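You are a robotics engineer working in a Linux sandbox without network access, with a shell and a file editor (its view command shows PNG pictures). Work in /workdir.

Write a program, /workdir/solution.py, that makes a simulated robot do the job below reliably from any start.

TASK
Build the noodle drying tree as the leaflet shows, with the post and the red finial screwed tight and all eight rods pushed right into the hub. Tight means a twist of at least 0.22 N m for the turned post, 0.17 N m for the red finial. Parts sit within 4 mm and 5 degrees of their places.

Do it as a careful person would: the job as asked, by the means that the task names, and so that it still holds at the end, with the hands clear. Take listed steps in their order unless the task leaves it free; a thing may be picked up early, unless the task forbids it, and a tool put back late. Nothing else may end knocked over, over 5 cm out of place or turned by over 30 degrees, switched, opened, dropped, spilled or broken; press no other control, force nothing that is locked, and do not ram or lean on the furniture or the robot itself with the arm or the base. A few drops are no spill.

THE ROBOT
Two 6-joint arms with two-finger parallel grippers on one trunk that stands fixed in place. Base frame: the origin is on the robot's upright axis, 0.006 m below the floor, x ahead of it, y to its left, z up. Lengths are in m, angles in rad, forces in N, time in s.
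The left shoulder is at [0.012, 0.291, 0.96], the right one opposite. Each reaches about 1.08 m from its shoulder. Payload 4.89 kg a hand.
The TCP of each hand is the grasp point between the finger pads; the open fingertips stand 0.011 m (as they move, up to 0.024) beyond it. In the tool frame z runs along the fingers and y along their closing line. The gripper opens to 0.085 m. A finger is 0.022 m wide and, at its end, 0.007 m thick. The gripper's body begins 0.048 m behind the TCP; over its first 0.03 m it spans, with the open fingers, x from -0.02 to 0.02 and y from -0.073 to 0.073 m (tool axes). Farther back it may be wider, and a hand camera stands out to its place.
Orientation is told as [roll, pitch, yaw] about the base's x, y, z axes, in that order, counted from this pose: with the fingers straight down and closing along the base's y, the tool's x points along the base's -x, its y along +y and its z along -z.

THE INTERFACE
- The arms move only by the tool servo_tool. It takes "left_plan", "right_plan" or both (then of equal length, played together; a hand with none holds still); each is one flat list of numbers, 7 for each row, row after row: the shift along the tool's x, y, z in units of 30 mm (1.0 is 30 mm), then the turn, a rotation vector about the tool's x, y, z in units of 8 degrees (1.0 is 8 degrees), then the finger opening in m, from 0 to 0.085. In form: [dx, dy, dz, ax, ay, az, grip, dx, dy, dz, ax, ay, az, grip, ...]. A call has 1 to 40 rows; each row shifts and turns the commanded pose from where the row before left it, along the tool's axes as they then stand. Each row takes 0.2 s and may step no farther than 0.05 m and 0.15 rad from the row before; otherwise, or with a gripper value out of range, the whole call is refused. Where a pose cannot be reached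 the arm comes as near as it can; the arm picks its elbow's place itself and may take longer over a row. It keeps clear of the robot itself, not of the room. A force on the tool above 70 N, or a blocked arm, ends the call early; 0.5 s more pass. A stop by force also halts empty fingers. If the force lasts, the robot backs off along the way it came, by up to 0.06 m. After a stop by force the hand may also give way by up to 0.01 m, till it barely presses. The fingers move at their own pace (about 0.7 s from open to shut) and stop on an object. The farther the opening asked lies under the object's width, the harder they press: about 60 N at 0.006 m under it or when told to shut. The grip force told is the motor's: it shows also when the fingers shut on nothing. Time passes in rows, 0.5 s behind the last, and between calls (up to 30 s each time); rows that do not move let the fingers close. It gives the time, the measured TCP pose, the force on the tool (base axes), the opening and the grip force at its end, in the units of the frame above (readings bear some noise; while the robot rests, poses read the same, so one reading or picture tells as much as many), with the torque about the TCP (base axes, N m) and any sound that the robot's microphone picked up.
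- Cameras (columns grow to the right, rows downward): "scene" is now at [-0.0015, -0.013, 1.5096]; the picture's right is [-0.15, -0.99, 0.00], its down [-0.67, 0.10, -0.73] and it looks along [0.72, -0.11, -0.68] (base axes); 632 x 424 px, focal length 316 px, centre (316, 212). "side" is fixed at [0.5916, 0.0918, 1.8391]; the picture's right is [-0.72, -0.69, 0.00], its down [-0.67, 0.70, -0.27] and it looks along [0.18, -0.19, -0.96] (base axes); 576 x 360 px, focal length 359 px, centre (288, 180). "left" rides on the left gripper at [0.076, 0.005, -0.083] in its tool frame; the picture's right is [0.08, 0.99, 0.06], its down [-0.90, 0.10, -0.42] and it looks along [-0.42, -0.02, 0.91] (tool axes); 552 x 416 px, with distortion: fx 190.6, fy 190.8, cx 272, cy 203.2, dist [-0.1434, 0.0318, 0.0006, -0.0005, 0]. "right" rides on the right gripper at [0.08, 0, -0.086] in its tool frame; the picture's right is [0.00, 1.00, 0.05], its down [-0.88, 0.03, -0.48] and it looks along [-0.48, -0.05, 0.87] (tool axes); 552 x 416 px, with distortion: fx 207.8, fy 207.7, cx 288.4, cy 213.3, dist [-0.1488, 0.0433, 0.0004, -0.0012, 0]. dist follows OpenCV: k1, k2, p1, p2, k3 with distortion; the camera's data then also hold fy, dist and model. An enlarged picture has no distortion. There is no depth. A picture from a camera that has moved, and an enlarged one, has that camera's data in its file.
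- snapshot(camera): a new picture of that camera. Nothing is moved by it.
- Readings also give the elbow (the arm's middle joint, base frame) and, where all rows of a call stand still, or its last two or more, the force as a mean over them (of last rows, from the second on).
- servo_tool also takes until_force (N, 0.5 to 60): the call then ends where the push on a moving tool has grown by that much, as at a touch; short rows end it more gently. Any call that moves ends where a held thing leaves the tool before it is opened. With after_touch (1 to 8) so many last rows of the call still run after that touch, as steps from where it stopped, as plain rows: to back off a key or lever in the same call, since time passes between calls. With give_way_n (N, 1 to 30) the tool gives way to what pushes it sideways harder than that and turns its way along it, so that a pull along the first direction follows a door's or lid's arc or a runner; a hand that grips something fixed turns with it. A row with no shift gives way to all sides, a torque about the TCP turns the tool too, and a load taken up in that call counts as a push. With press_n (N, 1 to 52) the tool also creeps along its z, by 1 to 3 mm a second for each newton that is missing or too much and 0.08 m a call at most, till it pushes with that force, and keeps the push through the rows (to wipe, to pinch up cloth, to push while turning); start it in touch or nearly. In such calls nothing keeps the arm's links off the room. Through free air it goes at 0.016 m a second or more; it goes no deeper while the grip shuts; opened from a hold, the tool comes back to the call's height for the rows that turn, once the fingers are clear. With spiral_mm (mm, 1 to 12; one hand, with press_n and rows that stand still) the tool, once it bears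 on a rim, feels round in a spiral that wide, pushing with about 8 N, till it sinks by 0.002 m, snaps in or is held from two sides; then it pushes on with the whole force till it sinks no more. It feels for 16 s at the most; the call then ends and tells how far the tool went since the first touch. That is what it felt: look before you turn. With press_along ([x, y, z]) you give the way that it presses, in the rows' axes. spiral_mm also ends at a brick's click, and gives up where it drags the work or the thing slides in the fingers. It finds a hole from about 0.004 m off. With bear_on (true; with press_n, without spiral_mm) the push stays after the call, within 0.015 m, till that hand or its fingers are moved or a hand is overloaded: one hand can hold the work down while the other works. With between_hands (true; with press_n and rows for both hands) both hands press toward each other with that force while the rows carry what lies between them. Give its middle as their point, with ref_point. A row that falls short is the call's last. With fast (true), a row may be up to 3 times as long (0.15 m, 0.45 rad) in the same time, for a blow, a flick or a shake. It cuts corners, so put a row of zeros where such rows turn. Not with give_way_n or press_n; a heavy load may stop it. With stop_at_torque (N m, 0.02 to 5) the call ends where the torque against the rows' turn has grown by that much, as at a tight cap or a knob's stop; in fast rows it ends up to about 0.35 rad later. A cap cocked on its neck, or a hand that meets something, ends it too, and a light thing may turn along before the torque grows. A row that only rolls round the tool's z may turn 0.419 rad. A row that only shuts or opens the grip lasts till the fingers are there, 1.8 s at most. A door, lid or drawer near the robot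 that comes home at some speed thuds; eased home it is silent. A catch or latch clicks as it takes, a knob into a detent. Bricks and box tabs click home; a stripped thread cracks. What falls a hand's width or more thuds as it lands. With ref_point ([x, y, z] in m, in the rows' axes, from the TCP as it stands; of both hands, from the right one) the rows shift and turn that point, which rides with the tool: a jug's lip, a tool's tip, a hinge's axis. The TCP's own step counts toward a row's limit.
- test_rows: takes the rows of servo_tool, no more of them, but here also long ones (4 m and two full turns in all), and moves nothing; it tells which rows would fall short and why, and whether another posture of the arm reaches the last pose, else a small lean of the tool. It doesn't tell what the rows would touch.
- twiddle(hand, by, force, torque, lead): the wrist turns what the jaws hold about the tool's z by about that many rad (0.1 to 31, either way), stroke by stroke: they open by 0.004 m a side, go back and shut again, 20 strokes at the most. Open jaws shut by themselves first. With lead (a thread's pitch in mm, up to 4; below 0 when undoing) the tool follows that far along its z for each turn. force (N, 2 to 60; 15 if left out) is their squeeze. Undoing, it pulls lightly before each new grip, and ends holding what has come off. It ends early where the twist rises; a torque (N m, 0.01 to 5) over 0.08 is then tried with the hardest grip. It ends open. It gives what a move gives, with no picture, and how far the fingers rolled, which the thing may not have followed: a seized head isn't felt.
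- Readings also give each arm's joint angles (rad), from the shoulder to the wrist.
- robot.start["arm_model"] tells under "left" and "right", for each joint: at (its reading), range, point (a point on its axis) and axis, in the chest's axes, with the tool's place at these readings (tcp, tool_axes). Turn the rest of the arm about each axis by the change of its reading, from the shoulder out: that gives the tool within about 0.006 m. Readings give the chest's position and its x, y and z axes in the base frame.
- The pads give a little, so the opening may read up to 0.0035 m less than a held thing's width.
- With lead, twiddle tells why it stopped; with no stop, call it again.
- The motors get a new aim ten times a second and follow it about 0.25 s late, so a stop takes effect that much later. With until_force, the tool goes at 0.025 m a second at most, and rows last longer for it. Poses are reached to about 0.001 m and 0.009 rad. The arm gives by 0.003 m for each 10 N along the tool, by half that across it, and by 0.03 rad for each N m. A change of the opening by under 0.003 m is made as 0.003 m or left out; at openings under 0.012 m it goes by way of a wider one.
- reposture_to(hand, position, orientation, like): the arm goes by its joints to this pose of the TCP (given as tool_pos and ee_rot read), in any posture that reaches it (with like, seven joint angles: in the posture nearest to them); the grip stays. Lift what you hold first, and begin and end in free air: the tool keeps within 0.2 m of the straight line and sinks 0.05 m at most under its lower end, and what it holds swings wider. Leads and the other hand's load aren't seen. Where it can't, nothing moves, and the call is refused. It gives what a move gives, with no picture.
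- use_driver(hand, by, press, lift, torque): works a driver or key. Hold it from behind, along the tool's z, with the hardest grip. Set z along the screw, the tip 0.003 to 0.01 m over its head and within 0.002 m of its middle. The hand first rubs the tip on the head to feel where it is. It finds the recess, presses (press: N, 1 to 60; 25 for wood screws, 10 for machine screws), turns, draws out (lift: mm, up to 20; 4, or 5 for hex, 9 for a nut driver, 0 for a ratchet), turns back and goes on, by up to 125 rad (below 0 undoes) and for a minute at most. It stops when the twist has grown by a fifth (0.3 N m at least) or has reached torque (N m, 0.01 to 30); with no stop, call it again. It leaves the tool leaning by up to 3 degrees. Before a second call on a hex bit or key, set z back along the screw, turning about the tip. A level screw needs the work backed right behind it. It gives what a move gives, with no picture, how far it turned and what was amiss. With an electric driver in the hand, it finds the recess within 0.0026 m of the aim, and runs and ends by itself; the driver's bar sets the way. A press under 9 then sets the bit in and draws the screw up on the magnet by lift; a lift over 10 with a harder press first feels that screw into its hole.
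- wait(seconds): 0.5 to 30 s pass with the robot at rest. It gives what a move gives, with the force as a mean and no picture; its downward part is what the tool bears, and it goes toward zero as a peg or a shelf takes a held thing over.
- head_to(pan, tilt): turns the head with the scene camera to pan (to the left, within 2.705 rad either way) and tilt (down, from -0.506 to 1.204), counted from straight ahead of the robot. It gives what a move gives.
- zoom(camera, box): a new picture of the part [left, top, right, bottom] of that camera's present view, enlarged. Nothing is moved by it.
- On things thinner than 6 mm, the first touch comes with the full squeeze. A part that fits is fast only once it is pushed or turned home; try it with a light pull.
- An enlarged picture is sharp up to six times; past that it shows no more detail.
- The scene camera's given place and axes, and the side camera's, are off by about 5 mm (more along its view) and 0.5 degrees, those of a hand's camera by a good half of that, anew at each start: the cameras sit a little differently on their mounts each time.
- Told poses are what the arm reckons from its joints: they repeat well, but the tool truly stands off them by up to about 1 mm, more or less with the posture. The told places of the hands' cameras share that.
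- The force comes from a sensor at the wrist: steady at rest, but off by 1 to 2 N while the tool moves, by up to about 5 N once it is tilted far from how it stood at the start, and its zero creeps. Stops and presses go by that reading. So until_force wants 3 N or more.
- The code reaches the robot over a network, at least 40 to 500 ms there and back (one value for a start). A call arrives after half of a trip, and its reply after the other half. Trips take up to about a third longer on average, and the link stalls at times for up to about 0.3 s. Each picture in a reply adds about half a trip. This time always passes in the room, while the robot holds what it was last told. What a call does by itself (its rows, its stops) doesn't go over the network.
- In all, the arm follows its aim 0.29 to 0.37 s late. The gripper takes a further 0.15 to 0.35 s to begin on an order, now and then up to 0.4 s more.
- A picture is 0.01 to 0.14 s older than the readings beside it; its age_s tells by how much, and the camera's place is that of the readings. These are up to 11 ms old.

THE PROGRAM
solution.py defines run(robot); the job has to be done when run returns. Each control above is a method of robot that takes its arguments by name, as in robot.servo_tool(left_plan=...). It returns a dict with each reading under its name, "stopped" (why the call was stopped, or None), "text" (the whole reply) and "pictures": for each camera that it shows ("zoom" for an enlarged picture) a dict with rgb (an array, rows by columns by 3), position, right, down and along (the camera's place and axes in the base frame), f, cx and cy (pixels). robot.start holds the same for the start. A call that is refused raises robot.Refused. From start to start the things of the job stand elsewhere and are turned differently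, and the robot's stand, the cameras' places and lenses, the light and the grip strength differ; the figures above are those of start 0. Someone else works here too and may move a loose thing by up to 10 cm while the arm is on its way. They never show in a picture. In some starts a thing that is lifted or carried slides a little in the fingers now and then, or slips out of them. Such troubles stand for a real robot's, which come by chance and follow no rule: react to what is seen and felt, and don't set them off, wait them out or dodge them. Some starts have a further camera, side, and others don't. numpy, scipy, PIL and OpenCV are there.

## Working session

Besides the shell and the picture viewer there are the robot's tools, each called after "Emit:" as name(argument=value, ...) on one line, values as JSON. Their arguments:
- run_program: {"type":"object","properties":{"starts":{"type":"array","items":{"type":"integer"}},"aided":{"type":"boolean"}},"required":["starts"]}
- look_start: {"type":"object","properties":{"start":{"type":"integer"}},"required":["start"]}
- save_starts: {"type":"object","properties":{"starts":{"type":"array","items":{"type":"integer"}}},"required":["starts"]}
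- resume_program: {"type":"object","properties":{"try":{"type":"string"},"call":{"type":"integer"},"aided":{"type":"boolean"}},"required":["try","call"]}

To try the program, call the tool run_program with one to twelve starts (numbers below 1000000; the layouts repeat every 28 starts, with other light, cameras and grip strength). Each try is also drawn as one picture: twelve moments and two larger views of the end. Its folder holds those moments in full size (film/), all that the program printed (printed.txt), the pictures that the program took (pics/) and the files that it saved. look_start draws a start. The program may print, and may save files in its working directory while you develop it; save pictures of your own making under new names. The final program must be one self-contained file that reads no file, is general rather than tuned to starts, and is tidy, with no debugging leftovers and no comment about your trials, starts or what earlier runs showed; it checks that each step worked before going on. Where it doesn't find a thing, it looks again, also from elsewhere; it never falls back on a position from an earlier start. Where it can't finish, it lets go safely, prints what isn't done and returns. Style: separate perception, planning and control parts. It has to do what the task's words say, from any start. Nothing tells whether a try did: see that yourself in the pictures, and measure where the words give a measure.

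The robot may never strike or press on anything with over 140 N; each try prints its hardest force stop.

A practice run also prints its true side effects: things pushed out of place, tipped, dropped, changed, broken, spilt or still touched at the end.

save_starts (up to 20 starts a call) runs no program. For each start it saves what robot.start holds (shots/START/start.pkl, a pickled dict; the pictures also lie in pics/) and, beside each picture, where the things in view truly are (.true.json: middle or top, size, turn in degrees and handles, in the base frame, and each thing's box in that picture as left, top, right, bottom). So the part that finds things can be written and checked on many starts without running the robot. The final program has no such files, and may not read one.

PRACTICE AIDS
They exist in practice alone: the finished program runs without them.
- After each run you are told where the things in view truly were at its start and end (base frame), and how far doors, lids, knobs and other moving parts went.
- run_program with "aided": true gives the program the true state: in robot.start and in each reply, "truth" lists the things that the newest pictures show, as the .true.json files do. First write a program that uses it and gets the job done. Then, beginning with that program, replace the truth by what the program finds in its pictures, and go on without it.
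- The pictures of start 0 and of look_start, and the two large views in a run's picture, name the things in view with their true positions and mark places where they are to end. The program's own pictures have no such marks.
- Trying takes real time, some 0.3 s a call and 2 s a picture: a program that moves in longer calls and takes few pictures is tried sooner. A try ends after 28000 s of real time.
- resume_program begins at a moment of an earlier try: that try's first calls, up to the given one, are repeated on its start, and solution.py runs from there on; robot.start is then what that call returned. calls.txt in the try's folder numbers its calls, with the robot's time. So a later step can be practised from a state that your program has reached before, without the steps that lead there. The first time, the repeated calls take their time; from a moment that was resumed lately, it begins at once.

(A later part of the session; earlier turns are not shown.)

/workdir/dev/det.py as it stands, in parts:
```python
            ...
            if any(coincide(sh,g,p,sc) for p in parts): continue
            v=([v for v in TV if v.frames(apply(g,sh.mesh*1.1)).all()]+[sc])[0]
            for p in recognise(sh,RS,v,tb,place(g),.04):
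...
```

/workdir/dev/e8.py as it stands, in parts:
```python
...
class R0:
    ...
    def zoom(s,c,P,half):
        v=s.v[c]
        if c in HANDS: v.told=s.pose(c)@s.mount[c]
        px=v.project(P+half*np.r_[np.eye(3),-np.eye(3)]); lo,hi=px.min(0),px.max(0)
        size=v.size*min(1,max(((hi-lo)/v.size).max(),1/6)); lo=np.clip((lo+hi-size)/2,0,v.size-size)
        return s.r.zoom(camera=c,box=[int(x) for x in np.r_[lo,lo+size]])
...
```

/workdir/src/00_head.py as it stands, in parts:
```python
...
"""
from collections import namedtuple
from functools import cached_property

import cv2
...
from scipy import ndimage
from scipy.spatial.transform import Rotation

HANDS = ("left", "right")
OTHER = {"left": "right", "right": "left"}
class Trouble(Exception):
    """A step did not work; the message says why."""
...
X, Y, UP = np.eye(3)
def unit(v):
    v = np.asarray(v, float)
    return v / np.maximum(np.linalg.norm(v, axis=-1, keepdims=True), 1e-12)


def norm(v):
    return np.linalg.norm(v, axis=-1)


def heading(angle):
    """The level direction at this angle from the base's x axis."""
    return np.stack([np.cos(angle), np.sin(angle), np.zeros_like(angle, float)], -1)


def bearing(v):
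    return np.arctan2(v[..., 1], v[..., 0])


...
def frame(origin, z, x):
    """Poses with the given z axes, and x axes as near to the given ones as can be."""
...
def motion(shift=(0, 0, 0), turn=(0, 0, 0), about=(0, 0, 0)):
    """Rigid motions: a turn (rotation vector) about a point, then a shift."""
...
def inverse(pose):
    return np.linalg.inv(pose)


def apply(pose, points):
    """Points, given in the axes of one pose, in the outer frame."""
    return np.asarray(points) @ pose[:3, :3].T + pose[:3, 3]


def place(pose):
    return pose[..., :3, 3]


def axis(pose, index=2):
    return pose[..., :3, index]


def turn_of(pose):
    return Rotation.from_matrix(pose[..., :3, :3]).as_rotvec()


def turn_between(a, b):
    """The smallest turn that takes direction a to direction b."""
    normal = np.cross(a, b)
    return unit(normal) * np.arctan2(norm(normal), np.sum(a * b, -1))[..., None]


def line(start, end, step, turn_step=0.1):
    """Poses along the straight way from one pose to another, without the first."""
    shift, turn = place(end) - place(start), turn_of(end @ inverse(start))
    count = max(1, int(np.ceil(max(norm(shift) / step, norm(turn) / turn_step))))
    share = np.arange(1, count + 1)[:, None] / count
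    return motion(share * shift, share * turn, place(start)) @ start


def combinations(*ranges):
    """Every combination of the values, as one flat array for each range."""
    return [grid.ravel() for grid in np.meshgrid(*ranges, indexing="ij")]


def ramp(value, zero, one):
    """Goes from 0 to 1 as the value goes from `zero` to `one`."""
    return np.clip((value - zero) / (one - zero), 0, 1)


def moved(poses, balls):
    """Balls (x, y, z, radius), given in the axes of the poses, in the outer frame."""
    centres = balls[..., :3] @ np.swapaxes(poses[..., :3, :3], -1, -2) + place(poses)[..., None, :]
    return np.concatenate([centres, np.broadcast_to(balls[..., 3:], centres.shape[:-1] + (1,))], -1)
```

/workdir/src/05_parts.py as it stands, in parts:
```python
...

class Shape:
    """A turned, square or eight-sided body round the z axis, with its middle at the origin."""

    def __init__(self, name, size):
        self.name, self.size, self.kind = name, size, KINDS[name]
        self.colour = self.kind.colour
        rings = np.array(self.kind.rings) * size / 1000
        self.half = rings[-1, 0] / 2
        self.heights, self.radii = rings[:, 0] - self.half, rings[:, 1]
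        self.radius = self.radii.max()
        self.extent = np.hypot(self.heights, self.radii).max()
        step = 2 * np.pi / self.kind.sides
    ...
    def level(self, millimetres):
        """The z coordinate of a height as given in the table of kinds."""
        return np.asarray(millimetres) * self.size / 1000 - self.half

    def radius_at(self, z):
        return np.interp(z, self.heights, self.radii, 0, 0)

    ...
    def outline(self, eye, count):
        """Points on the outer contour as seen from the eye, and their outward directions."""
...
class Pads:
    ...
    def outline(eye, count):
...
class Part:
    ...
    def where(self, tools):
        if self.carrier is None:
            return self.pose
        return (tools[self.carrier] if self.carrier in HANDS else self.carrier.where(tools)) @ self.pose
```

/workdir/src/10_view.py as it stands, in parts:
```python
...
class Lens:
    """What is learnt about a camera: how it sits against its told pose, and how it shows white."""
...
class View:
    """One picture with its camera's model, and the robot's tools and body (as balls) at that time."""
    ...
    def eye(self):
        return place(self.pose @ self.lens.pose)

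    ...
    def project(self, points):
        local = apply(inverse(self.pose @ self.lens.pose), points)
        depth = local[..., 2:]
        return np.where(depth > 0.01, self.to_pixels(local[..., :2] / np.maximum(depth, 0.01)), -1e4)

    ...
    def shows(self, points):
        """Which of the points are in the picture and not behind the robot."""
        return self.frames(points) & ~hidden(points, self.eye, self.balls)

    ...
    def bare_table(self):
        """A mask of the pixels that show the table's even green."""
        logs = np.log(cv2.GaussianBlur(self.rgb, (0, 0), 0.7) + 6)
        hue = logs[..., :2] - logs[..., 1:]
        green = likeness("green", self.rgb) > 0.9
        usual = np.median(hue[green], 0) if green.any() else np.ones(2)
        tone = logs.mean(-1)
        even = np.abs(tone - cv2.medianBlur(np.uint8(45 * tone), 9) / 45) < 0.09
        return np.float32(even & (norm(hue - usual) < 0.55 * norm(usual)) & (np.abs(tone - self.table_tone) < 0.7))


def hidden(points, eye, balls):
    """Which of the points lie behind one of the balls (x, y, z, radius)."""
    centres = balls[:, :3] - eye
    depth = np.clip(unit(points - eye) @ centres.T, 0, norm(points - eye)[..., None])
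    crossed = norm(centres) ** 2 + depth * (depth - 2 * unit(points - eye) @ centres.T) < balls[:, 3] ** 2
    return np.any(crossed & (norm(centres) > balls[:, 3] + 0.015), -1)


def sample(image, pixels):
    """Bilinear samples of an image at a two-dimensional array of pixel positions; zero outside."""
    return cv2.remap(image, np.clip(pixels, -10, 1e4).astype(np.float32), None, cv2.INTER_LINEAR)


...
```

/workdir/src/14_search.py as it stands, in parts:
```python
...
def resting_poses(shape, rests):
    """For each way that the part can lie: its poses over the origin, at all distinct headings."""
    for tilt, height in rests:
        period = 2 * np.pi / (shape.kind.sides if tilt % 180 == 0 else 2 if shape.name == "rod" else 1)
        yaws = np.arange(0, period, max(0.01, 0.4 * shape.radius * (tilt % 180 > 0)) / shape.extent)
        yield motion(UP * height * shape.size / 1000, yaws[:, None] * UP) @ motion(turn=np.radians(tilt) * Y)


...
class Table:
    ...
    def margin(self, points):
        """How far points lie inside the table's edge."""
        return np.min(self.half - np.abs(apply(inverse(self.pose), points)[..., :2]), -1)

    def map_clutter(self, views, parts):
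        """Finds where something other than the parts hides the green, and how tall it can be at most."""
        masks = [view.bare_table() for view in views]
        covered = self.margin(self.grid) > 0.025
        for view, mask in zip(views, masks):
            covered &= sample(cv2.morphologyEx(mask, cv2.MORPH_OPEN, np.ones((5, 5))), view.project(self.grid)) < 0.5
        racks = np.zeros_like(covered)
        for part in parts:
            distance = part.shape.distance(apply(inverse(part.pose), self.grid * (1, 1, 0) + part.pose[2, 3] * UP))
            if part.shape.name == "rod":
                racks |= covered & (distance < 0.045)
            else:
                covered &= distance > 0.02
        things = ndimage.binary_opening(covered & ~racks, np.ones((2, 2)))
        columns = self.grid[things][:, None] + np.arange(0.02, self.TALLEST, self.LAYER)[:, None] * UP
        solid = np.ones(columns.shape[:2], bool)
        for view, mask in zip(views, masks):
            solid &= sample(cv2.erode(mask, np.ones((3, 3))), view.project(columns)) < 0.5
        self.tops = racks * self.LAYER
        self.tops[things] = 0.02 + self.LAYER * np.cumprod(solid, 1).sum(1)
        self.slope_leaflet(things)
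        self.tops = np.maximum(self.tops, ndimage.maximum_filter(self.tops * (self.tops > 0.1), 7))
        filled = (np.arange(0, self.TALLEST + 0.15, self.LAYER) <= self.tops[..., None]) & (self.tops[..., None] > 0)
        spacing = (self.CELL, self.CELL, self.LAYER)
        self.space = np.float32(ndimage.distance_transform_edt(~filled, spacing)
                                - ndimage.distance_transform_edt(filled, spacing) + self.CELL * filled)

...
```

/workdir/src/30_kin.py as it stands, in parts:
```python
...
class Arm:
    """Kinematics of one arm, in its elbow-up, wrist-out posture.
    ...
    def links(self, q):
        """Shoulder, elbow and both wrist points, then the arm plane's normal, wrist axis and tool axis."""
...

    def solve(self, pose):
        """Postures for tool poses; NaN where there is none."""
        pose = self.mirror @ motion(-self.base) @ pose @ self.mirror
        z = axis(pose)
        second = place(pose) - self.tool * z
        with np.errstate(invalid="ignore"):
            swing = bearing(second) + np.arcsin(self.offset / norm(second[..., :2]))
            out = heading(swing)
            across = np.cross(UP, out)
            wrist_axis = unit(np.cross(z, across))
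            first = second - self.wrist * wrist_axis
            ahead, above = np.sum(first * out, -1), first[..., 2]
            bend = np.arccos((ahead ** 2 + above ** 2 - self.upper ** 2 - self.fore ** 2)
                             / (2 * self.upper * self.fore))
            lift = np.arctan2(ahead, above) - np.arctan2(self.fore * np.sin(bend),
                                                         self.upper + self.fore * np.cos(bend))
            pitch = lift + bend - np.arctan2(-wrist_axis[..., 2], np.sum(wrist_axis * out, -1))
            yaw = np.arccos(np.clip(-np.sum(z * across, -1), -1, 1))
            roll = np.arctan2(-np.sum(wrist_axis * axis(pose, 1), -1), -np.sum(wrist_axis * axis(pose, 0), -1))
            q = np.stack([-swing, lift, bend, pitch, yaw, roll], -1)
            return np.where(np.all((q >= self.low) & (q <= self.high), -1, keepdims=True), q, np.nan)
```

View /workdir/tmp/a.png

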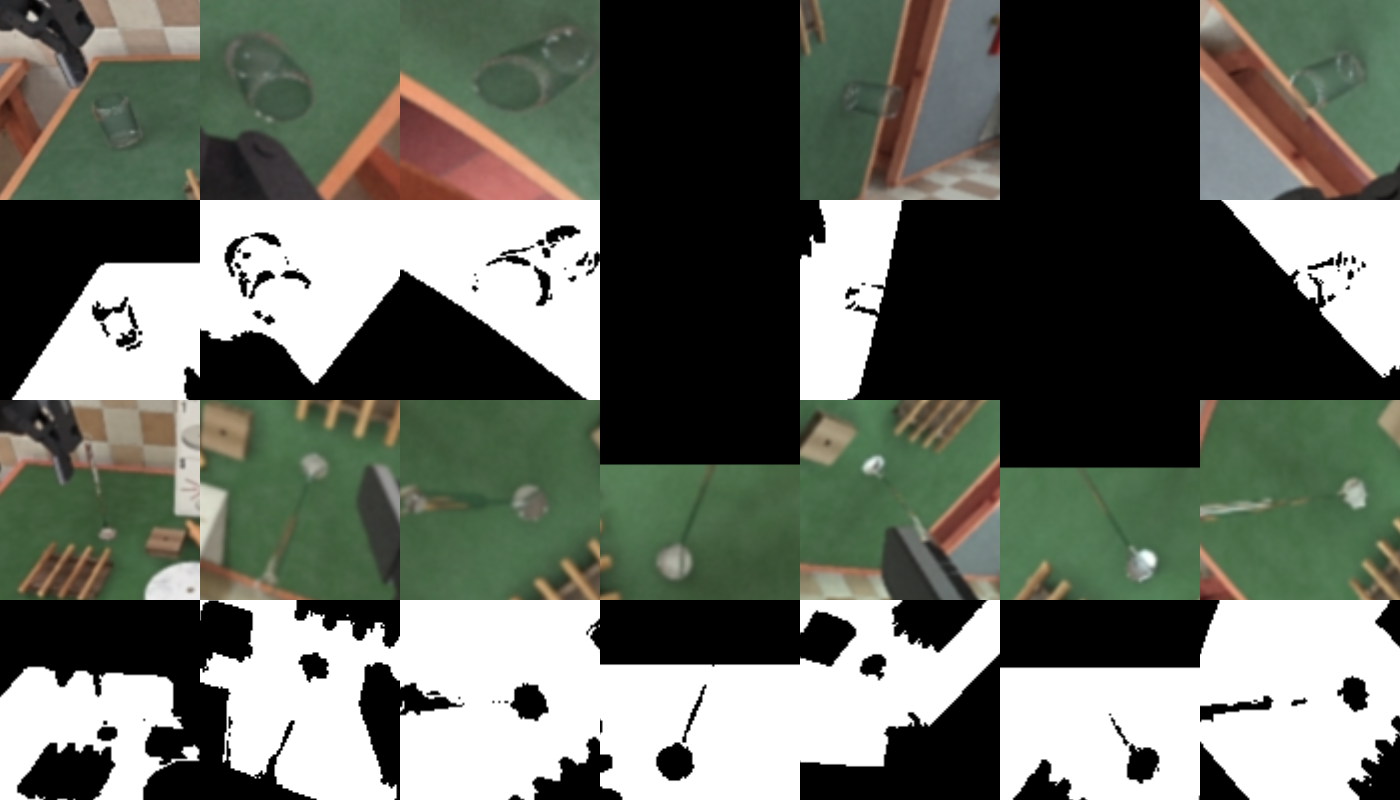

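```bash
cd /workdir && python3 - <<'E'
s=open('src/10_view.py').read()
a=s.index("        even = np.abs"); b=s.index("def hidden")
s=s[:a]+'''        uneven = np.abs(tone - (cv2.medianBlur(np.uint8(44 * tone), 9) + 0.5) / 44) > 0.07
        covered = np.uint8(uneven | (norm(hue - usual) > 0.5 * norm(usual)) | (np.abs(tone - self.table_tone) > 0.7))
        # Glass shows only as thin, broken edges: fill in what lies between such.
        thin = covered & ~cv2.dilate(cv2.erode(covered, np.ones((8, 8))), np.ones((15, 15)))
        return np.float32(1 - (covered | cv2.morphologyEx(thin, cv2.MORPH_CLOSE, np.ones((19, 19)))))


'''+s[b:]
open('src/10_view.py','w').write(s)
s=open('src/14_search.py').read()
s=s.replace("sample(cv2.morphologyEx(mask, cv2.MORPH_OPEN, np.ones((5, 5))), view","sample(mask, view")
s=s.replace("        columns = self.grid[things][:, None] + np.arange(0.02, self.TALLEST, self.LAYER)[:, None] * UP\n","        levels = np.arange(0.02, self.TALLEST, self.LAYER)\n        columns = self.grid[things][:, None] + levels[:, None] * UP\n")
s=s.replace("0.02 + self.LAYER * np.cumprod(solid, 1).sum(1)","np.max(solid * levels, 1, initial=0.02) + self.LAYER").replace("cv2.erode(mask, np.ones((3, 3)))","cv2.erode(mask, np.ones((5, 5)))").replace("np.ones((2, 2)))","np.ones((4, 4)))")
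open('src/14_search.py','w').write(s)

s=open('src/30_kin.py').read()
s=s.rstrip()+'''

    def balls(self, q):
        """Balls that stand in for the upper arm, the forearm and the wrist."""
        shoulder, elbow, first, second, across, *_ = self.links(q)
        aside = self.offset * across
        chain = [(shoulder + share * (elbow - shoulder), 0.07) for share in (0.6, 0.8, 1)]
        chain += [(elbow + aside + share * (first - elbow), 0.055) for share in np.linspace(0, 1, 7)]
        chain += [(first + aside / 2, 0.045)] + [(first + share * (second - first), 0.048) for share in (-0.2, 0.4, 1)]
        return np.stack([np.concatenate([centre, np.full_like(centre[..., :1], r)], -1) for centre, r in chain], -2)


def fingertip(opening):
    """How far the fingertips stand beyond the TCP; they swing on links 0.057 m long."""
    return np.sqrt(0.057 ** 2 - (opening / 2 - 0.006) ** 2) - 0.033


def gripper_balls(opening, camera=(0.088, 0, -0.102)):
    """Balls that stand in for the gripper and its camera, in the tool frame."""
    y, tip = np.asarray(opening) / 2, fingertip(opening)
    finger = [(x, y + 0.0037, tip - 0.0042, 0.004) for x in (-0.0065, 0, 0.0065)]
    finger += [(x, y + 0.0052, tip - back, 0.0055) for x in (-0.006, 0.006) for back in (0.012, 0.021, 0.031)]
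    finger += [(x, y + 0.009, tip - 0.044, 0.009) for x in (-0.007, 0.007)]
    finger += [(0, y + 0.019, tip - 0.054, 0.014), (0, 0.044 + 0.35 * y, -0.068, 0.018)]
    balls = finger + [(x, -side, z, r) for x, side, z, r in finger]
    balls += [(0, -0.018, -0.068, 0.022), (0, 0.018, -0.068, 0.022), (-0.048, 0, -0.118, 0.025), (*camera, 0.027)]
    balls += [(0.055, 0, -0.12, 0.018), (0, 0, -0.108, 0.041), (0, 0, -0.15, 0.043), (0, 0, -0.195, 0.045)]
    return np.stack([np.stack(np.broadcast_arrays(y, *ball)[1:], -1) for ball in balls], -2)


'''
open('src/30_kin.py','w').write(s)
E
cat > src/32_plan.py <<'E'
Grasps = namedtuple("Grasps", "pose width cost")  # tool poses in the part's frame
Grip = namedtuple("Grip", "hand pose width cost")  # one chosen grasp
Socket = namedtuple("Socket", "base pose depth")  # a part goes in along its -z, by `depth`, to this pose on `base`

PLAY = 0.011  # how much wider than a part the fingers open
STANDOFF = 0.05  # how far before a grasp the hand stops to look
LIFT = 0.06
HOPELESS = 25.0  # a plan that costs this much would touch something
TURNED_OVER = motion(turn=np.pi * X)


def spins(count):
    return motion(turn=np.linspace(0, 2 * np.pi, count, endpoint=False)[:, None] * UP)


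def backed(pose, distance=STANDOFF):
    return pose @ motion(-distance * UP)


def swung(pose, angles, centre):
    """A pose turned about the upright line through a centre."""
    return motion(turn=np.asarray(angles)[..., None] * UP, about=centre) @ pose


def symmetries(shape, count):
    """Turns that leave a part as good as it was."""
    return np.concatenate([spins(count), spins(count) @ TURNED_OVER]) if shape.name == "rod" else spins(count)


def approaches(shape, count):
    """Turns about its axis from which a part can be pinched; the hub's boss lines itself up in the jaws."""
    if shape.kind.sides == 8:
        return np.concatenate([spins(8) @ motion(turn=skew * UP) for skew in (0, -0.14, 0.14)]), np.repeat([0, 4, 4], 8)
    return symmetries(shape, count), 0


@lru_cache(maxsize=None)
def grasps_of(shape):
    """All pinches across a part's axis, from one side of it, that keep the gripper off the part."""
    height, slant, side, depth = combinations(shape.level(shape.kind.pinches), np.radians(np.arange(0, 181, 7.5)),
                                              (-1, 1), (0.004, 0.0065, 0.009, 0.014))
    width = 2 * shape.radius_at(height)
    forward = np.sin(slant)[:, None] * X - np.cos(slant)[:, None] * UP
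    pose = frame(height[:, None] * UP - (fingertip(width) - depth)[:, None] * forward, forward,
                 np.cross(side[:, None] * Y, forward))
    free = np.ones(len(pose), bool)
    for distance, play in ((0, 0.007), (0.012, PLAY), (0.025, PLAY)):
        balls = moved(backed(pose, distance), gripper_balls(width + play))
        free &= np.all(shape.distance(balls[..., :3]) - balls[..., 3] > 0.0014 + 0.1 * balls[..., 3], 1)
    cost = 250 * np.maximum(0.011 - depth, 0) - 20 * depth + 15 * np.abs(height * np.sin(slant)) + 0.3
    return Grasps(pose[free], width[free], cost[free])


def cheapest(costs, extra):
    """The index and total of the least of `costs` plus `extra`, which is reckoned only where it can matter."""
    order = np.argsort(costs, axis=None)
    best = None, np.inf
    for start in range(0, np.isfinite(costs).sum(), 300):
        batch = np.unravel_index(order[start:min(start + 300, np.isfinite(costs).sum())], costs.shape)
        if costs[batch][0] >= min(best[1], 2 * HOPELESS):
            break
        totals = costs[batch] + extra(*batch)
        if totals.min() < best[1]:
            best = tuple(index[totals.argmin()] for index in batch), totals.min()
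    return best


class Planner:
    """Chooses grasps and ways by their cost: awkward postures and nearness to things cost, contact is hopeless."""

    def __init__(self, rig, table, parts):
        self.rig, self.table, self.parts = rig, table, parts

    def strain(self, hand, poses):
        """The cost of the arm's postures; infinite out of reach."""
        q = self.rig.arms[hand].solve(poses)
        tilt = np.arccos(np.clip(-poses[..., 2, 2], -1, 1))
        cost = (4 * ramp(q[..., 2], 0.65, 0.15) ** 2 + ramp(np.abs(q[..., 5]), 2.6, 3.0)
                + 1.5 * tilt ** 2 + 6 * ramp(tilt, 1.0, 1.6))
        return np.where(q[..., 2] > 0.15, cost, np.inf)

    def crowding(self, hand, poses, opening, ignore=(), margin=0.002):
        """The cost of how near the arm, and what it holds, come to other things."""
        opening = np.broadcast_to(opening, poses.shape[:-2])
        balls = [self.rig.balls(hand, poses, opening)]
        balls += [moved(poses @ part.pose, part.shape.balls) for part in self.parts
                  if part.carrier == hand and part not in ignore]
        balls = np.nan_to_num(np.concatenate(balls, -2))
        centres, radii = balls[..., :3], balls[..., 3]
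        distance = self.table.distance(centres)
        for part in self.parts:
            if part not in ignore and part.carrier != hand and not part.lost:
                pose = part.where(self.rig.tools)
                near = np.abs(centres - place(pose)).max(-1) < part.shape.extent + 1.5 * radii + np.max(margin)
                distance[near] = np.minimum(distance[near], part.shape.distance(apply(inverse(pose), centres[near])))
        other = self.rig.balls(OTHER[hand])
        gap, nearest = cKDTree(other[:, :3]).query(centres, distance_upper_bound=0.2)
        distance = np.minimum(distance, gap - other[nearest % len(other), 3])
        squeeze = np.max(1 - (distance - radii) / (margin + 0.45 * radii), -1).clip(0, 4)
        return 4 * squeeze ** 2 + 60 * np.maximum(squeeze - 0.75, 0)

    def mounting(self, hand, shape, grasps, sockets, count=24):
        """For each grasp, the least cost of putting the part into one of the sockets, that socket and the tool's pose."""
        homes = np.array([socket.base.where(self.rig.tools) @ socket.pose for socket in sockets])
        poses = homes[:, None] @ symmetries(shape, count) @ grasps.pose[:, None, None]
        before = motion((sockets[0].depth + 0.03) * axis(homes))[:, None] @ poses
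        mouths = place(homes) - shape.half * axis(homes)
        eyes = place(poses @ self.rig.mounts[hand])
        cost = np.maximum(self.strain(hand, poses), self.strain(hand, before)) + 20 * norm(eyes - mouths[:, None])
        stages = [poses]
        if shape.name in THREADS:
            stages.append(swung(poses, -FIRST_STROKE, mouths[0]))
            cost = cost + self.swing_strain(hand, poses, -FIRST_STROKE, mouths[0])
        shortlist = np.argsort(cost.reshape(len(cost), -1), 1)[:, :count // 3]
        index = (np.arange(len(cost))[:, None], *np.unravel_index(shortlist, cost.shape[1:]))
        cost, ok = cost[index], np.isfinite(cost[index])
        held = [part for part in self.parts if part.carrier in HANDS]
        opening = np.broadcast_to(grasps.width[:, None] + PLAY, ok.shape)[ok]
        with self.rig.imagined_home(OTHER[hand]):
            cost[ok] += np.max([self.crowding(hand, stage[index][ok], opening, held) for stage in stages], 0)
        best = np.arange(len(cost)), cost.argmin(1)
        return cost[best] - 2, index[1][best], poses[index][best]

    def swing_strain(self, hand, poses, angle, centre):
        """The worst strain while poses turn about an upright line; infinite where the wrist would have to unwind."""
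        way = np.array([swung(poses, share * angle, centre) for share in np.linspace(0, 1, 3 + int(abs(angle) / 0.8))])
        jumps = np.abs(np.diff(self.rig.arms[hand].solve(way)[..., 5], axis=0)).max(0) > 2
        return np.where(jumps, np.inf, self.strain(hand, way).max(0))

    def pick(self, part, sockets, hands=HANDS):
        """The best grip on a lying part, minding that it is to go into one of the sockets."""
        grasps, (turns, skew_cost) = grasps_of(part.shape), approaches(part.shape, 72)
        local = turns @ grasps.pose[:, None]
        poses = part.pose @ local
        best = Grip(None, None, None, np.inf)
        for hand in hands:
            cost = np.maximum(self.strain(hand, poses), self.strain(hand, motion(0.03 * UP) @ backed(poses, 0.003)))
            usable = np.isfinite(cost).any(1)
            if not usable.any():
                continue
            onward = self.mounting(hand, part.shape, Grasps(*(field[usable] for field in grasps)), sockets)[0]
            cost[usable] += (grasps.cost[usable] + np.minimum(onward, HANDOVER_COST))[:, None] + skew_cost

            def crowding(i, j):
                stages = ((0, PLAY), (0, 0), (0.025, PLAY))
                return np.max([self.crowding(hand, backed(poses[i, j], distance), grasps.width[i] + play, [part])
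                               for distance, play in stages], 0)

            with self.rig.imagined_home(OTHER[hand]):
                index, total = cheapest(np.where(cost < best.cost, cost, np.inf), crowding)
            if total < best.cost:
                best = Grip(hand, local[index], grasps.width[index[0]], total)
        return best

    def handover(self, part, sockets):
        """Where the hand that holds a part should offer it, and the other hand's grip on it."""
        giver, taker = part.carrier, OTHER[part.carrier]
        grasps, (turns, skew_cost) = grasps_of(part.shape), approaches(part.shape, 12)
        onward = self.mounting(taker, part.shape, grasps, sockets)[0]
        local = motion(turn=bearing(axis(inverse(part.pose), 1)) * UP * (part.shape.kind.sides > 8)) @ turns
        local = local @ grasps.pose[:, None]
        holding = moved(inverse(part.pose), gripper_balls(self.rig.opening(giver) + PLAY))
        taking = moved(local, gripper_balls(grasps.width + PLAY)[:, None])
        gap = np.min([np.min(norm(taking[..., :3] - ball[:3]) - 1.25 * (taking[..., 3] + ball[3]), -1)
                      for ball in holding], 0)
        spread = np.arccos(np.clip(axis(local) @ axis(inverse(part.pose)), -1, 1))
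        cost = (grasps.cost + np.minimum(onward, HANDOVER_COST + 3))[:, None] + skew_cost + 2 * ramp(gap, 0.01, 0)
        cost = np.where(gap > 0.001, cost + 3 * ramp(spread, 1.6, 3), np.inf)
        i, j = np.unravel_index(np.argsort(cost, axis=None)[:40], cost.shape)

        front = np.arange(0.6, 0.9, 0.02)[:, None] * X
        spot = front[np.argmax(self.table.margin(front) > 0.13)] + (self.table.height + 0.22) * UP
        tilt, toward, roll = combinations(np.radians([15, 30, 45, 60, 75]), *[np.radians(np.arange(0, 360, 20))] * 2)
        attitudes = motion(turn=tilt[:, None] * heading(toward)) @ frame(np.zeros(3), -UP, heading(roll))
        spots = spot + np.array([(0, 0, 0), (-0.08, 0, 0.16)])
        offers = (motion(spots)[:, None] @ attitudes @ motion(-place(part.pose))).reshape(-1, 4, 4)
        takes = offers[:, None] @ part.pose @ local[i, j]
        total = self.strain(giver, offers)[:, None] + self.strain(taker, takes) + cost[i, j]

        def crowding(offer, take):
            first = self.rig.balls(giver, offers[offer], np.full(len(offer), 0.04))
            second = self.rig.balls(taker, takes[offer, take], grasps.width[i[take]])
            first, second = first[:, first[0, :, 3] > 0.03, None], second[:, None, second[0, :, 3] > 0.02]
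            between = np.min(norm(first[..., :3] - second[..., :3]) - first[..., 3] - second[..., 3], (1, 2))
            with self.rig.imagined_home(taker):
                giving = self.crowding(giver, offers[offer], 0.04, margin=0.03)
            with self.rig.imagined_home(giver):
                receiving = self.crowding(taker, takes[offer, take], 0.04, [part], 0.03)
            return (giving + receiving + HOPELESS * ramp(between, 0.05, 0.01) ** 2
                    + 0.2 * self.strain(giver, backed(offers[offer])) + 0.2 * self.strain(taker, backed(takes[offer, take])))

        index, total = cheapest(total, crowding)
        if total > HOPELESS + HANDOVER_COST:
            raise Trouble(f"the {part.shape.name} cannot be passed to the other hand")
        offer, take = index
        return offers[offer], Grip(taker, local[i[take], j[take]], grasps.width[i[take]], total)

    def turning(self, part, angles, centre, tilt_cost=0.0):
        """The best grip on a mounted part for turning it about the tree by one of the angles, and that angle.

        Earlier angles are preferred.
        """
        grasps, turns = grasps_of(part.shape), symmetries(part.shape, 24)
        local = turns @ grasps.pose[:, None]
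        poses = part.where(self.rig.tools) @ local
        grasp, turn = np.nonzero(poses[..., 2, 2] < -0.45)
        poses, best = poses[grasp, turn], (Grip(None, None, None, np.inf), 0.0)
        for hand, (rank, angle) in itertools.product(HANDS, enumerate(angles)):
            cost = (self.swing_strain(hand, poses, angle, centre) + 0.3 * self.strain(hand, backed(poses, 0.035))
                    + grasps.cost[grasp] + 0.7 * rank + tilt_cost * norm(poses[:, :2, 2]))

            def crowding(i):
                opening = grasps.width[grasp[i]] + PLAY
                riders = [other for other in self.parts if other.carrier is not None]
                way = swung(poses[i], np.linspace(0.25, 1, 4)[:, None] * angle, centre)
                return np.maximum(self.crowding(hand, poses[i], opening, [part]),
                                  self.crowding(hand, way, opening, riders).max(0))

            with self.rig.imagined_home(OTHER[hand]):
                index, total = cheapest(np.where(cost < best[0].cost, cost, np.inf), crowding)
            if total < best[0].cost:
                best = Grip(hand, local[grasp[index], turn[index]], grasps.width[grasp[index]], total), angle
        return best

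    def laying(self, part):
        """The tool's pose for laying a held part down on a free spot of the table."""
        hand, shape = part.carrier, part.shape
        spots = self.table.grid[::10, ::10].reshape(-1, 3)
        room = np.minimum(self.table.margin(spots) - 0.05, self.table.space[::10, ::10, 0].ravel())
        for other in self.parts:
            if other.carrier is None and not other.lost:
                room = np.minimum(room, other.shape.distance(apply(inverse(other.pose), spots + 0.015 * UP)))
        spots = spots[room > min(shape.extent + 0.02, room.max() - 0.01)]
        rests = [rest for rest in shape.kind.rests if shape.name != "rod" or rest[1] < 10]
        lying = np.concatenate([poses[::max(1, len(poses) // 12)] for poses in resting_poses(shape, rests)])
        tools = (lying[:, None] @ symmetries(shape, 24) @ inverse(part.pose)).reshape(-1, 4, 4)
        poses = motion(spots)[:, None] @ tools[np.argsort(tools[:, 2, 2])[:60]]
        cost = self.strain(hand, poses) + 3 * norm(place(poses) - place(self.rig.tools[hand]))
        index, _ = cheapest(cost, lambda i, j: self.crowding(hand, poses[i, j], self.rig.opening(hand) + PLAY, [part]))
        if index is None:
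            raise Trouble(f"there is no spot to lay the {shape.name} down")
        return poses[index]

    def vantage(self, hand, near, target):
        """A pose of the hand, turned like `near` and not far from it, from which its camera sees a part well."""
        shifts = np.stack(combinations((-0.04, 0, 0.04, 0.08), (-0.04, 0, 0.04), (0, -0.04, -0.08)), -1)
        poses, pose = near @ motion(shifts), target.where(self.rig.tools)
        seen = []
        for tool in poses:
            view = self.rig.preview(hand, tool)
            seen.append(view.shows(apply(pose, target.shape.outline(apply(inverse(pose), view.eye), 40)[0])).mean())
        cost = self.strain(hand, poses) + self.crowding(hand, poses, self.rig.opening(hand), margin=0.01)
        return poses[np.argmin(cost + 12 * norm(shifts) - 6 * np.minimum(seen, 0.85))]

    def lookout(self, hand, spot, target, roll):
        """A pose above all clutter from which the hand's camera sees a spot of the table and a target."""
        outward = unit((spot - self.rig.arms[hand].base) * (1, 1, 0))
        nearer, extra = combinations(np.arange(0, 0.7, 0.03), (0, 0.3, -0.3))
        eyes = spot * (1, 1, 0) - nearer[:, None] * outward + (self.table.height + 0.49) * UP
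        right = heading(bearing(outward) + np.pi / 2 + (roll + extra) * self.rig.arms[hand].mirror[1, 1])
        poses = frame(eyes, (spot + target) / 2 - eyes, right) @ motion(turn=-0.3 * X) @ inverse(self.rig.mounts[hand])
        return poses[np.argmax(self.strain(hand, poses) < 3.5)]

    def route(self, hand, goal):
        """Postures that lead the hand through free air to a goal; between them each joint moves evenly."""
        arm, ends = self.rig.arms[hand], np.array([self.rig.tools[hand], goal])
        inward = unit((arm.base - place(ends)) * (1, 1, 0))
        detours = [motion(up * UP + back * inward) @ ends for up, back in ((0.05, 0.005), (0.13, 0.04), (0.26, 0.12))]
        nodes = arm.solve(np.concatenate([ends, backed(ends, 0.08), *detours, [self.rig.homes[hand]]]))
        nodes[0] = self.rig.posture(hand)
        if np.isnan(nodes[1, 0]):
            raise Trouble("a pose is out of reach")
        nodes = nodes[~np.isnan(nodes[:, 0])]
        costs = np.zeros((len(nodes), len(nodes)))
        for a, b in itertools.combinations(range(len(nodes)), 2):
            poses = sweep(arm, nodes[a], nodes[b], 0.4)
            away = norm(place(poses)[:, None] - place(ends)).min(1, keepdims=True)
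            crowding = self.crowding(hand, poses, self.rig.opening(hand), margin=np.minimum(0.004 + 0.4 * away, 0.05))
            costs[a, b] = 0.5 + 0.08 * len(poses) + 0.5 * crowding.sum() + crowding.max()
            if b == 1 and crowding.max() < 0.3:
                break
        _, previous = dijkstra(costs, directed=False, indices=0, return_predecessors=True)
        order = [1]
        while order[0]:
            order.insert(0, previous[order[0]])
        return nodes[order]


def sweep(arm, start, end, pace=1.0):
    """Tool poses from one posture to another, without the first, at most `pace` times a row's limit apart."""
    coarse = arm.forward(np.linspace(start, end, 13))
    steps = inverse(coarse[:-1]) @ coarse[1:]
    count = 12 * max(norm(place(steps)).max() / 0.044, norm(turn_of(steps)).max() / 0.135) / pace
    return arm.forward(np.linspace(start, end, int(count) + 2)[1:])


def lined_up(tool, held, home):
    """The tool's pose that brings the axis and middle of a held part onto those of its home."""
    way = axis(held) * np.sign(axis(held) @ axis(home))
    return motion(place(home) - place(held), turn_between(way, axis(home)), place(held)) @ tool


E
cat > src/40_rig.py <<'E'
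# ======================================================================================
# Control
# ======================================================================================

class Rig:
    """The robot: its readings, its moves and its cameras."""

    def __init__(self, robot):
        self.robot, start = robot, robot.start
        self.arms = {hand: Arm(hand, start["arm_model"][hand], np.array(start["chest position"])) for hand in HANDS}
        self.homes = {hand: frame(self.arms[hand].base * (1, 0.9, 1) + (0.4, 0, 0.25), -UP, -X) for hand in HANDS}
        self.read(start)
        self.asked = {hand: min(self.opening(hand), 0.085) for hand in HANDS}
        self.lenses = {camera: Lens() for camera in ("scene", *HANDS)}
        self.cameras = {camera: View(start["pictures"][camera], lens) for camera, lens in self.lenses.items()}
        self.mounts = {hand: inverse(self.tools[hand]) @ self.cameras[hand].pose for hand in HANDS}

    def read(self, reply):
        self.reply = reply
        self.tools = {hand: motion(reply[hand + "_tool_pos"],
                                   Rotation.from_euler("xyz", reply[hand + "_ee_rot"]).as_rotvec())
                      @ frame(np.zeros(3), -UP, -X) for hand in HANDS}

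    def opening(self, hand):
        return self.reply[hand + "_opening"]

    def force(self, hand):
        return np.array(self.reply[hand + "_ft_force"])

    def twist(self, hand, centre):
        """The torque on the hand about the upright line through a centre."""
        return (self.reply[hand + "_moment"] + np.cross(place(self.tools[hand]) - centre, self.force(hand)))[2]

    def posture(self, hand):
        return self.arms[hand].solve(self.tools[hand], strict=False)

    def balls(self, hand, poses=None, opening=None):
        """Balls that stand in for an arm: as it is now, or with its tool at given poses."""
        if poses is None:
            poses, opening = self.tools[hand], self.opening(hand)
        gripper = gripper_balls(opening, place(backed(self.mounts[hand], 0.02)))
        return np.concatenate([moved(poses, gripper), self.arms[hand].balls(self.arms[hand].solve(poses, False))], -2)

    @contextmanager
    def imagined_home(self, hand):
        """Lets plans be made as if this hand had gone home already."""
        tools = self.tools
        self.tools = {**tools, hand: self.homes[hand]}
        try:
            yield
        finally:
            self.tools = tools

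    def preview(self, camera, tool=None):
        """The geometry of a camera's whole picture: now, or with its hand at a given pose."""
        view = copy.copy(self.cameras[camera])
        if camera in HANDS:
            tool = self.tools[camera] if tool is None else tool
            view.pose, view.balls = tool @ self.mounts[camera], self.balls(camera, tool, self.opening(camera))
        return view

    def look(self, camera, points=None, border=0.012):
        """A new picture: the whole view, or an enlargement that frames the points."""
        if points is None:
            picture = self.robot.snapshot(camera=camera)["pictures"][camera]
        else:
            view = self.preview(camera)
            pixels = view.project(np.reshape(points, (-1, 1, 3)) + border * np.r_[np.eye(3), -np.eye(3)])
            low, high = np.clip([pixels.min((0, 1)), pixels.max((0, 1))], 0, view.size)
            size = view.size * np.clip(np.max((high - low) / view.size), 1 / 6, 1)
            low = np.clip((low + high - size) / 2, 0, view.size - size)
            picture = self.robot.zoom(camera=camera, box=[int(x) for x in np.r_[low, low + size]])["pictures"]["zoom"]
        return View(picture, self.lenses[camera], self.tools, np.concatenate([self.balls(hand) for hand in HANDS]))

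    def turn_head(self, pan):
        self.read(self.robot.head_to(pan=pan, tilt=self.reply["head pan, tilt"][1]))
        self.cameras["scene"] = self.look("scene")

    def follow(self, hand, poses, **options):
        """Leads the tool through the poses, one to a row. Returns why it stopped early, or None."""
        steps = inverse(np.concatenate([[self.tools[hand]], poses[:-1]])) @ poses
        rows = np.c_[place(steps) / 0.03, turn_of(steps) / np.radians(8), np.full(len(steps), self.asked[hand])]
        for chunk in np.array_split(rows, -(-len(rows) // 40)):
            self.read(self.robot.servo_tool(**{hand + "_plan": chunk.ravel().tolist()}, **options))
            if self.reply["stopped"]:
                break
        return self.reply["stopped"]

    def stay(self, hand, rows, **options):
        return self.follow(hand, np.array([self.tools[hand]] * rows), **options)

    def set_fingers(self, hand, opening):
        self.asked[hand] = float(np.clip(opening, 0, 0.085))
        self.stay(hand, 3)

    def travel(self, hand, postures):
        """Goes through free air from posture to posture."""
        legs = [sweep(self.arms[hand], start, end) for start, end in zip(postures, postures[1:])]
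        stop = self.follow(hand, np.concatenate([np.concatenate([leg, leg[-1:]]) for leg in legs]))
        if stop:
            raise Trouble(f"the {hand} hand was stopped on its way: {stop}")

    def slide(self, hand, pose, step=0.015, **options):
        """Goes straight to a pose. Returns why it stopped early, or None."""
        return self.follow(hand, line(self.tools[hand], pose, step), **options)

    def settle(self, hand, pose, point=np.zeros(3), tolerance=0.0004):
        """Goes straight to a pose and corrects till a point of the tool stands within the tolerance."""
        for _ in range(5):
            self.follow(hand, np.concatenate([line(self.tools[hand], pose, 0.008, 0.05), [pose]]))
            if norm(apply(self.tools[hand], point) - apply(pose, point)) < tolerance:
                break

    def swing(self, hand, angle, centre, rise=0.0, step=0.14, **options):
        """Turns the tool about the upright line through a centre while it rises. Returns why it stopped, or None."""
        share = np.linspace(0, 1, int(abs(angle) / step) + 2)[1:]
        return self.follow(hand, motion(share[:, None] * rise * UP) @ swung(self.tools[hand], share * angle, centre),
                           **options)


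E
python3 - <<'E'
s=open('/workdir/src/00_head.py').read()
s=s.replace("from collections import namedtuple\nfrom functools import cached_property\n","import copy\nimport itertools\nfrom collections import namedtuple\nfrom contextlib import contextmanager\nfrom functools import cached_property, lru_cache\n").replace("from scipy.spatial.transform","from scipy.sparse.csgraph import dijkstra\nfrom scipy.spatial import cKDTree\nfrom scipy.spatial.transform")
open('/workdir/src/00_head.py','w').write(s)
s=open('/workdir/src/30_kin.py').read()
s=s.replace('''    def solve(self, pose):
        """Postures for tool poses; NaN where there is none."""''','''    def solve(self, pose, strict=True):
        """Postures for tool poses. Where there is none: NaN if strict, else the nearest, whatever the limits."""''')
s=s.replace('''            bend = np.arccos((ahead ** 2 + above ** 2 - self.upper ** 2 - self.fore ** 2)
                             / (2 * self.upper * self.fore))
''','''            stretch = (ahead ** 2 + above ** 2 - self.upper ** 2 - self.fore ** 2) / (2 * self.upper * self.fore)
            bend = np.arccos(np.clip(stretch, -1, 1))
''').replace('''            return np.where(np.all((q >= self.low) & (q <= self.high), -1, keepdims=True), q, np.nan)''','''            possible = np.all((q >= self.low) & (q <= self.high), -1) & (np.abs(stretch) < 1)
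            return np.where(possible[..., None], q, np.nan) if strict else q''')
open('/workdir/src/30_kin.py','w').write(s)
s=open('/workdir/src/32_plan.py').read()
s=s.replace("TURNED_OVER = motion","HANDOVER_COST = 12.0\nFIRST_STROKE = 0.9  # the turn that starts a thread\nTURNED_OVER = motion",1)
open('/workdir/src/32_plan.py','w').write(s)
s=open('/workdir/src/05_parts.py').read()
s=s.replace("}\n\n\nclass Shape","}\nTHREADS = {\"post\": 0.22, \"finial\": 0.17}  # the twist that counts as tight, in N m\nPITCH = 0.00125\n\n\nclass Shape",1)
open('/workdir/src/05_parts.py','w').write(s)
E
sed -i 's/^            v=(\[v for v in TV/            if len(got)>=(8 if n=="rod" else 1): break\n&/' dev/det.py; python3 dev/det.py | head -12 | tr '\n' '|'; python3 -c "
from PIL import Image; i=Image.open('tmp/a.png'); i.resize((i.width*2//3,i.height*2//3)).save('tmp/a.png')"; grep -h -o "stopped[^,]*" runs/0*/printed.txt | sort | uniq -c | sort -rn | head -5
```

```text
28 4.1 1.8|29 3.8 1.5|31 4.4 1.9|33 4.7 1.9|7 4.9 2.3|36 5.5 1.8|39 rod 11111110001000 8 [[0.72, 0.87, 0.023]] 5.3 2.3|41 5.3 2.0|42 4.4 1.7|43 5.2 2.3|45 5.1 1.8|47 5.6 2.0|      4 stopped': None
      2 stopped: the twist at the wrist rose to the torque asked for
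      2 stopped in row 10 (right hand): the force on the tool changed by as much as was asked; the commanded pose now lies on the row's line
      1 stopped': 'the twist at the wrist rose to the torque asked for'
      1 stopped in row 8 (right hand): the force on the tool changed by as much as was asked; 
```

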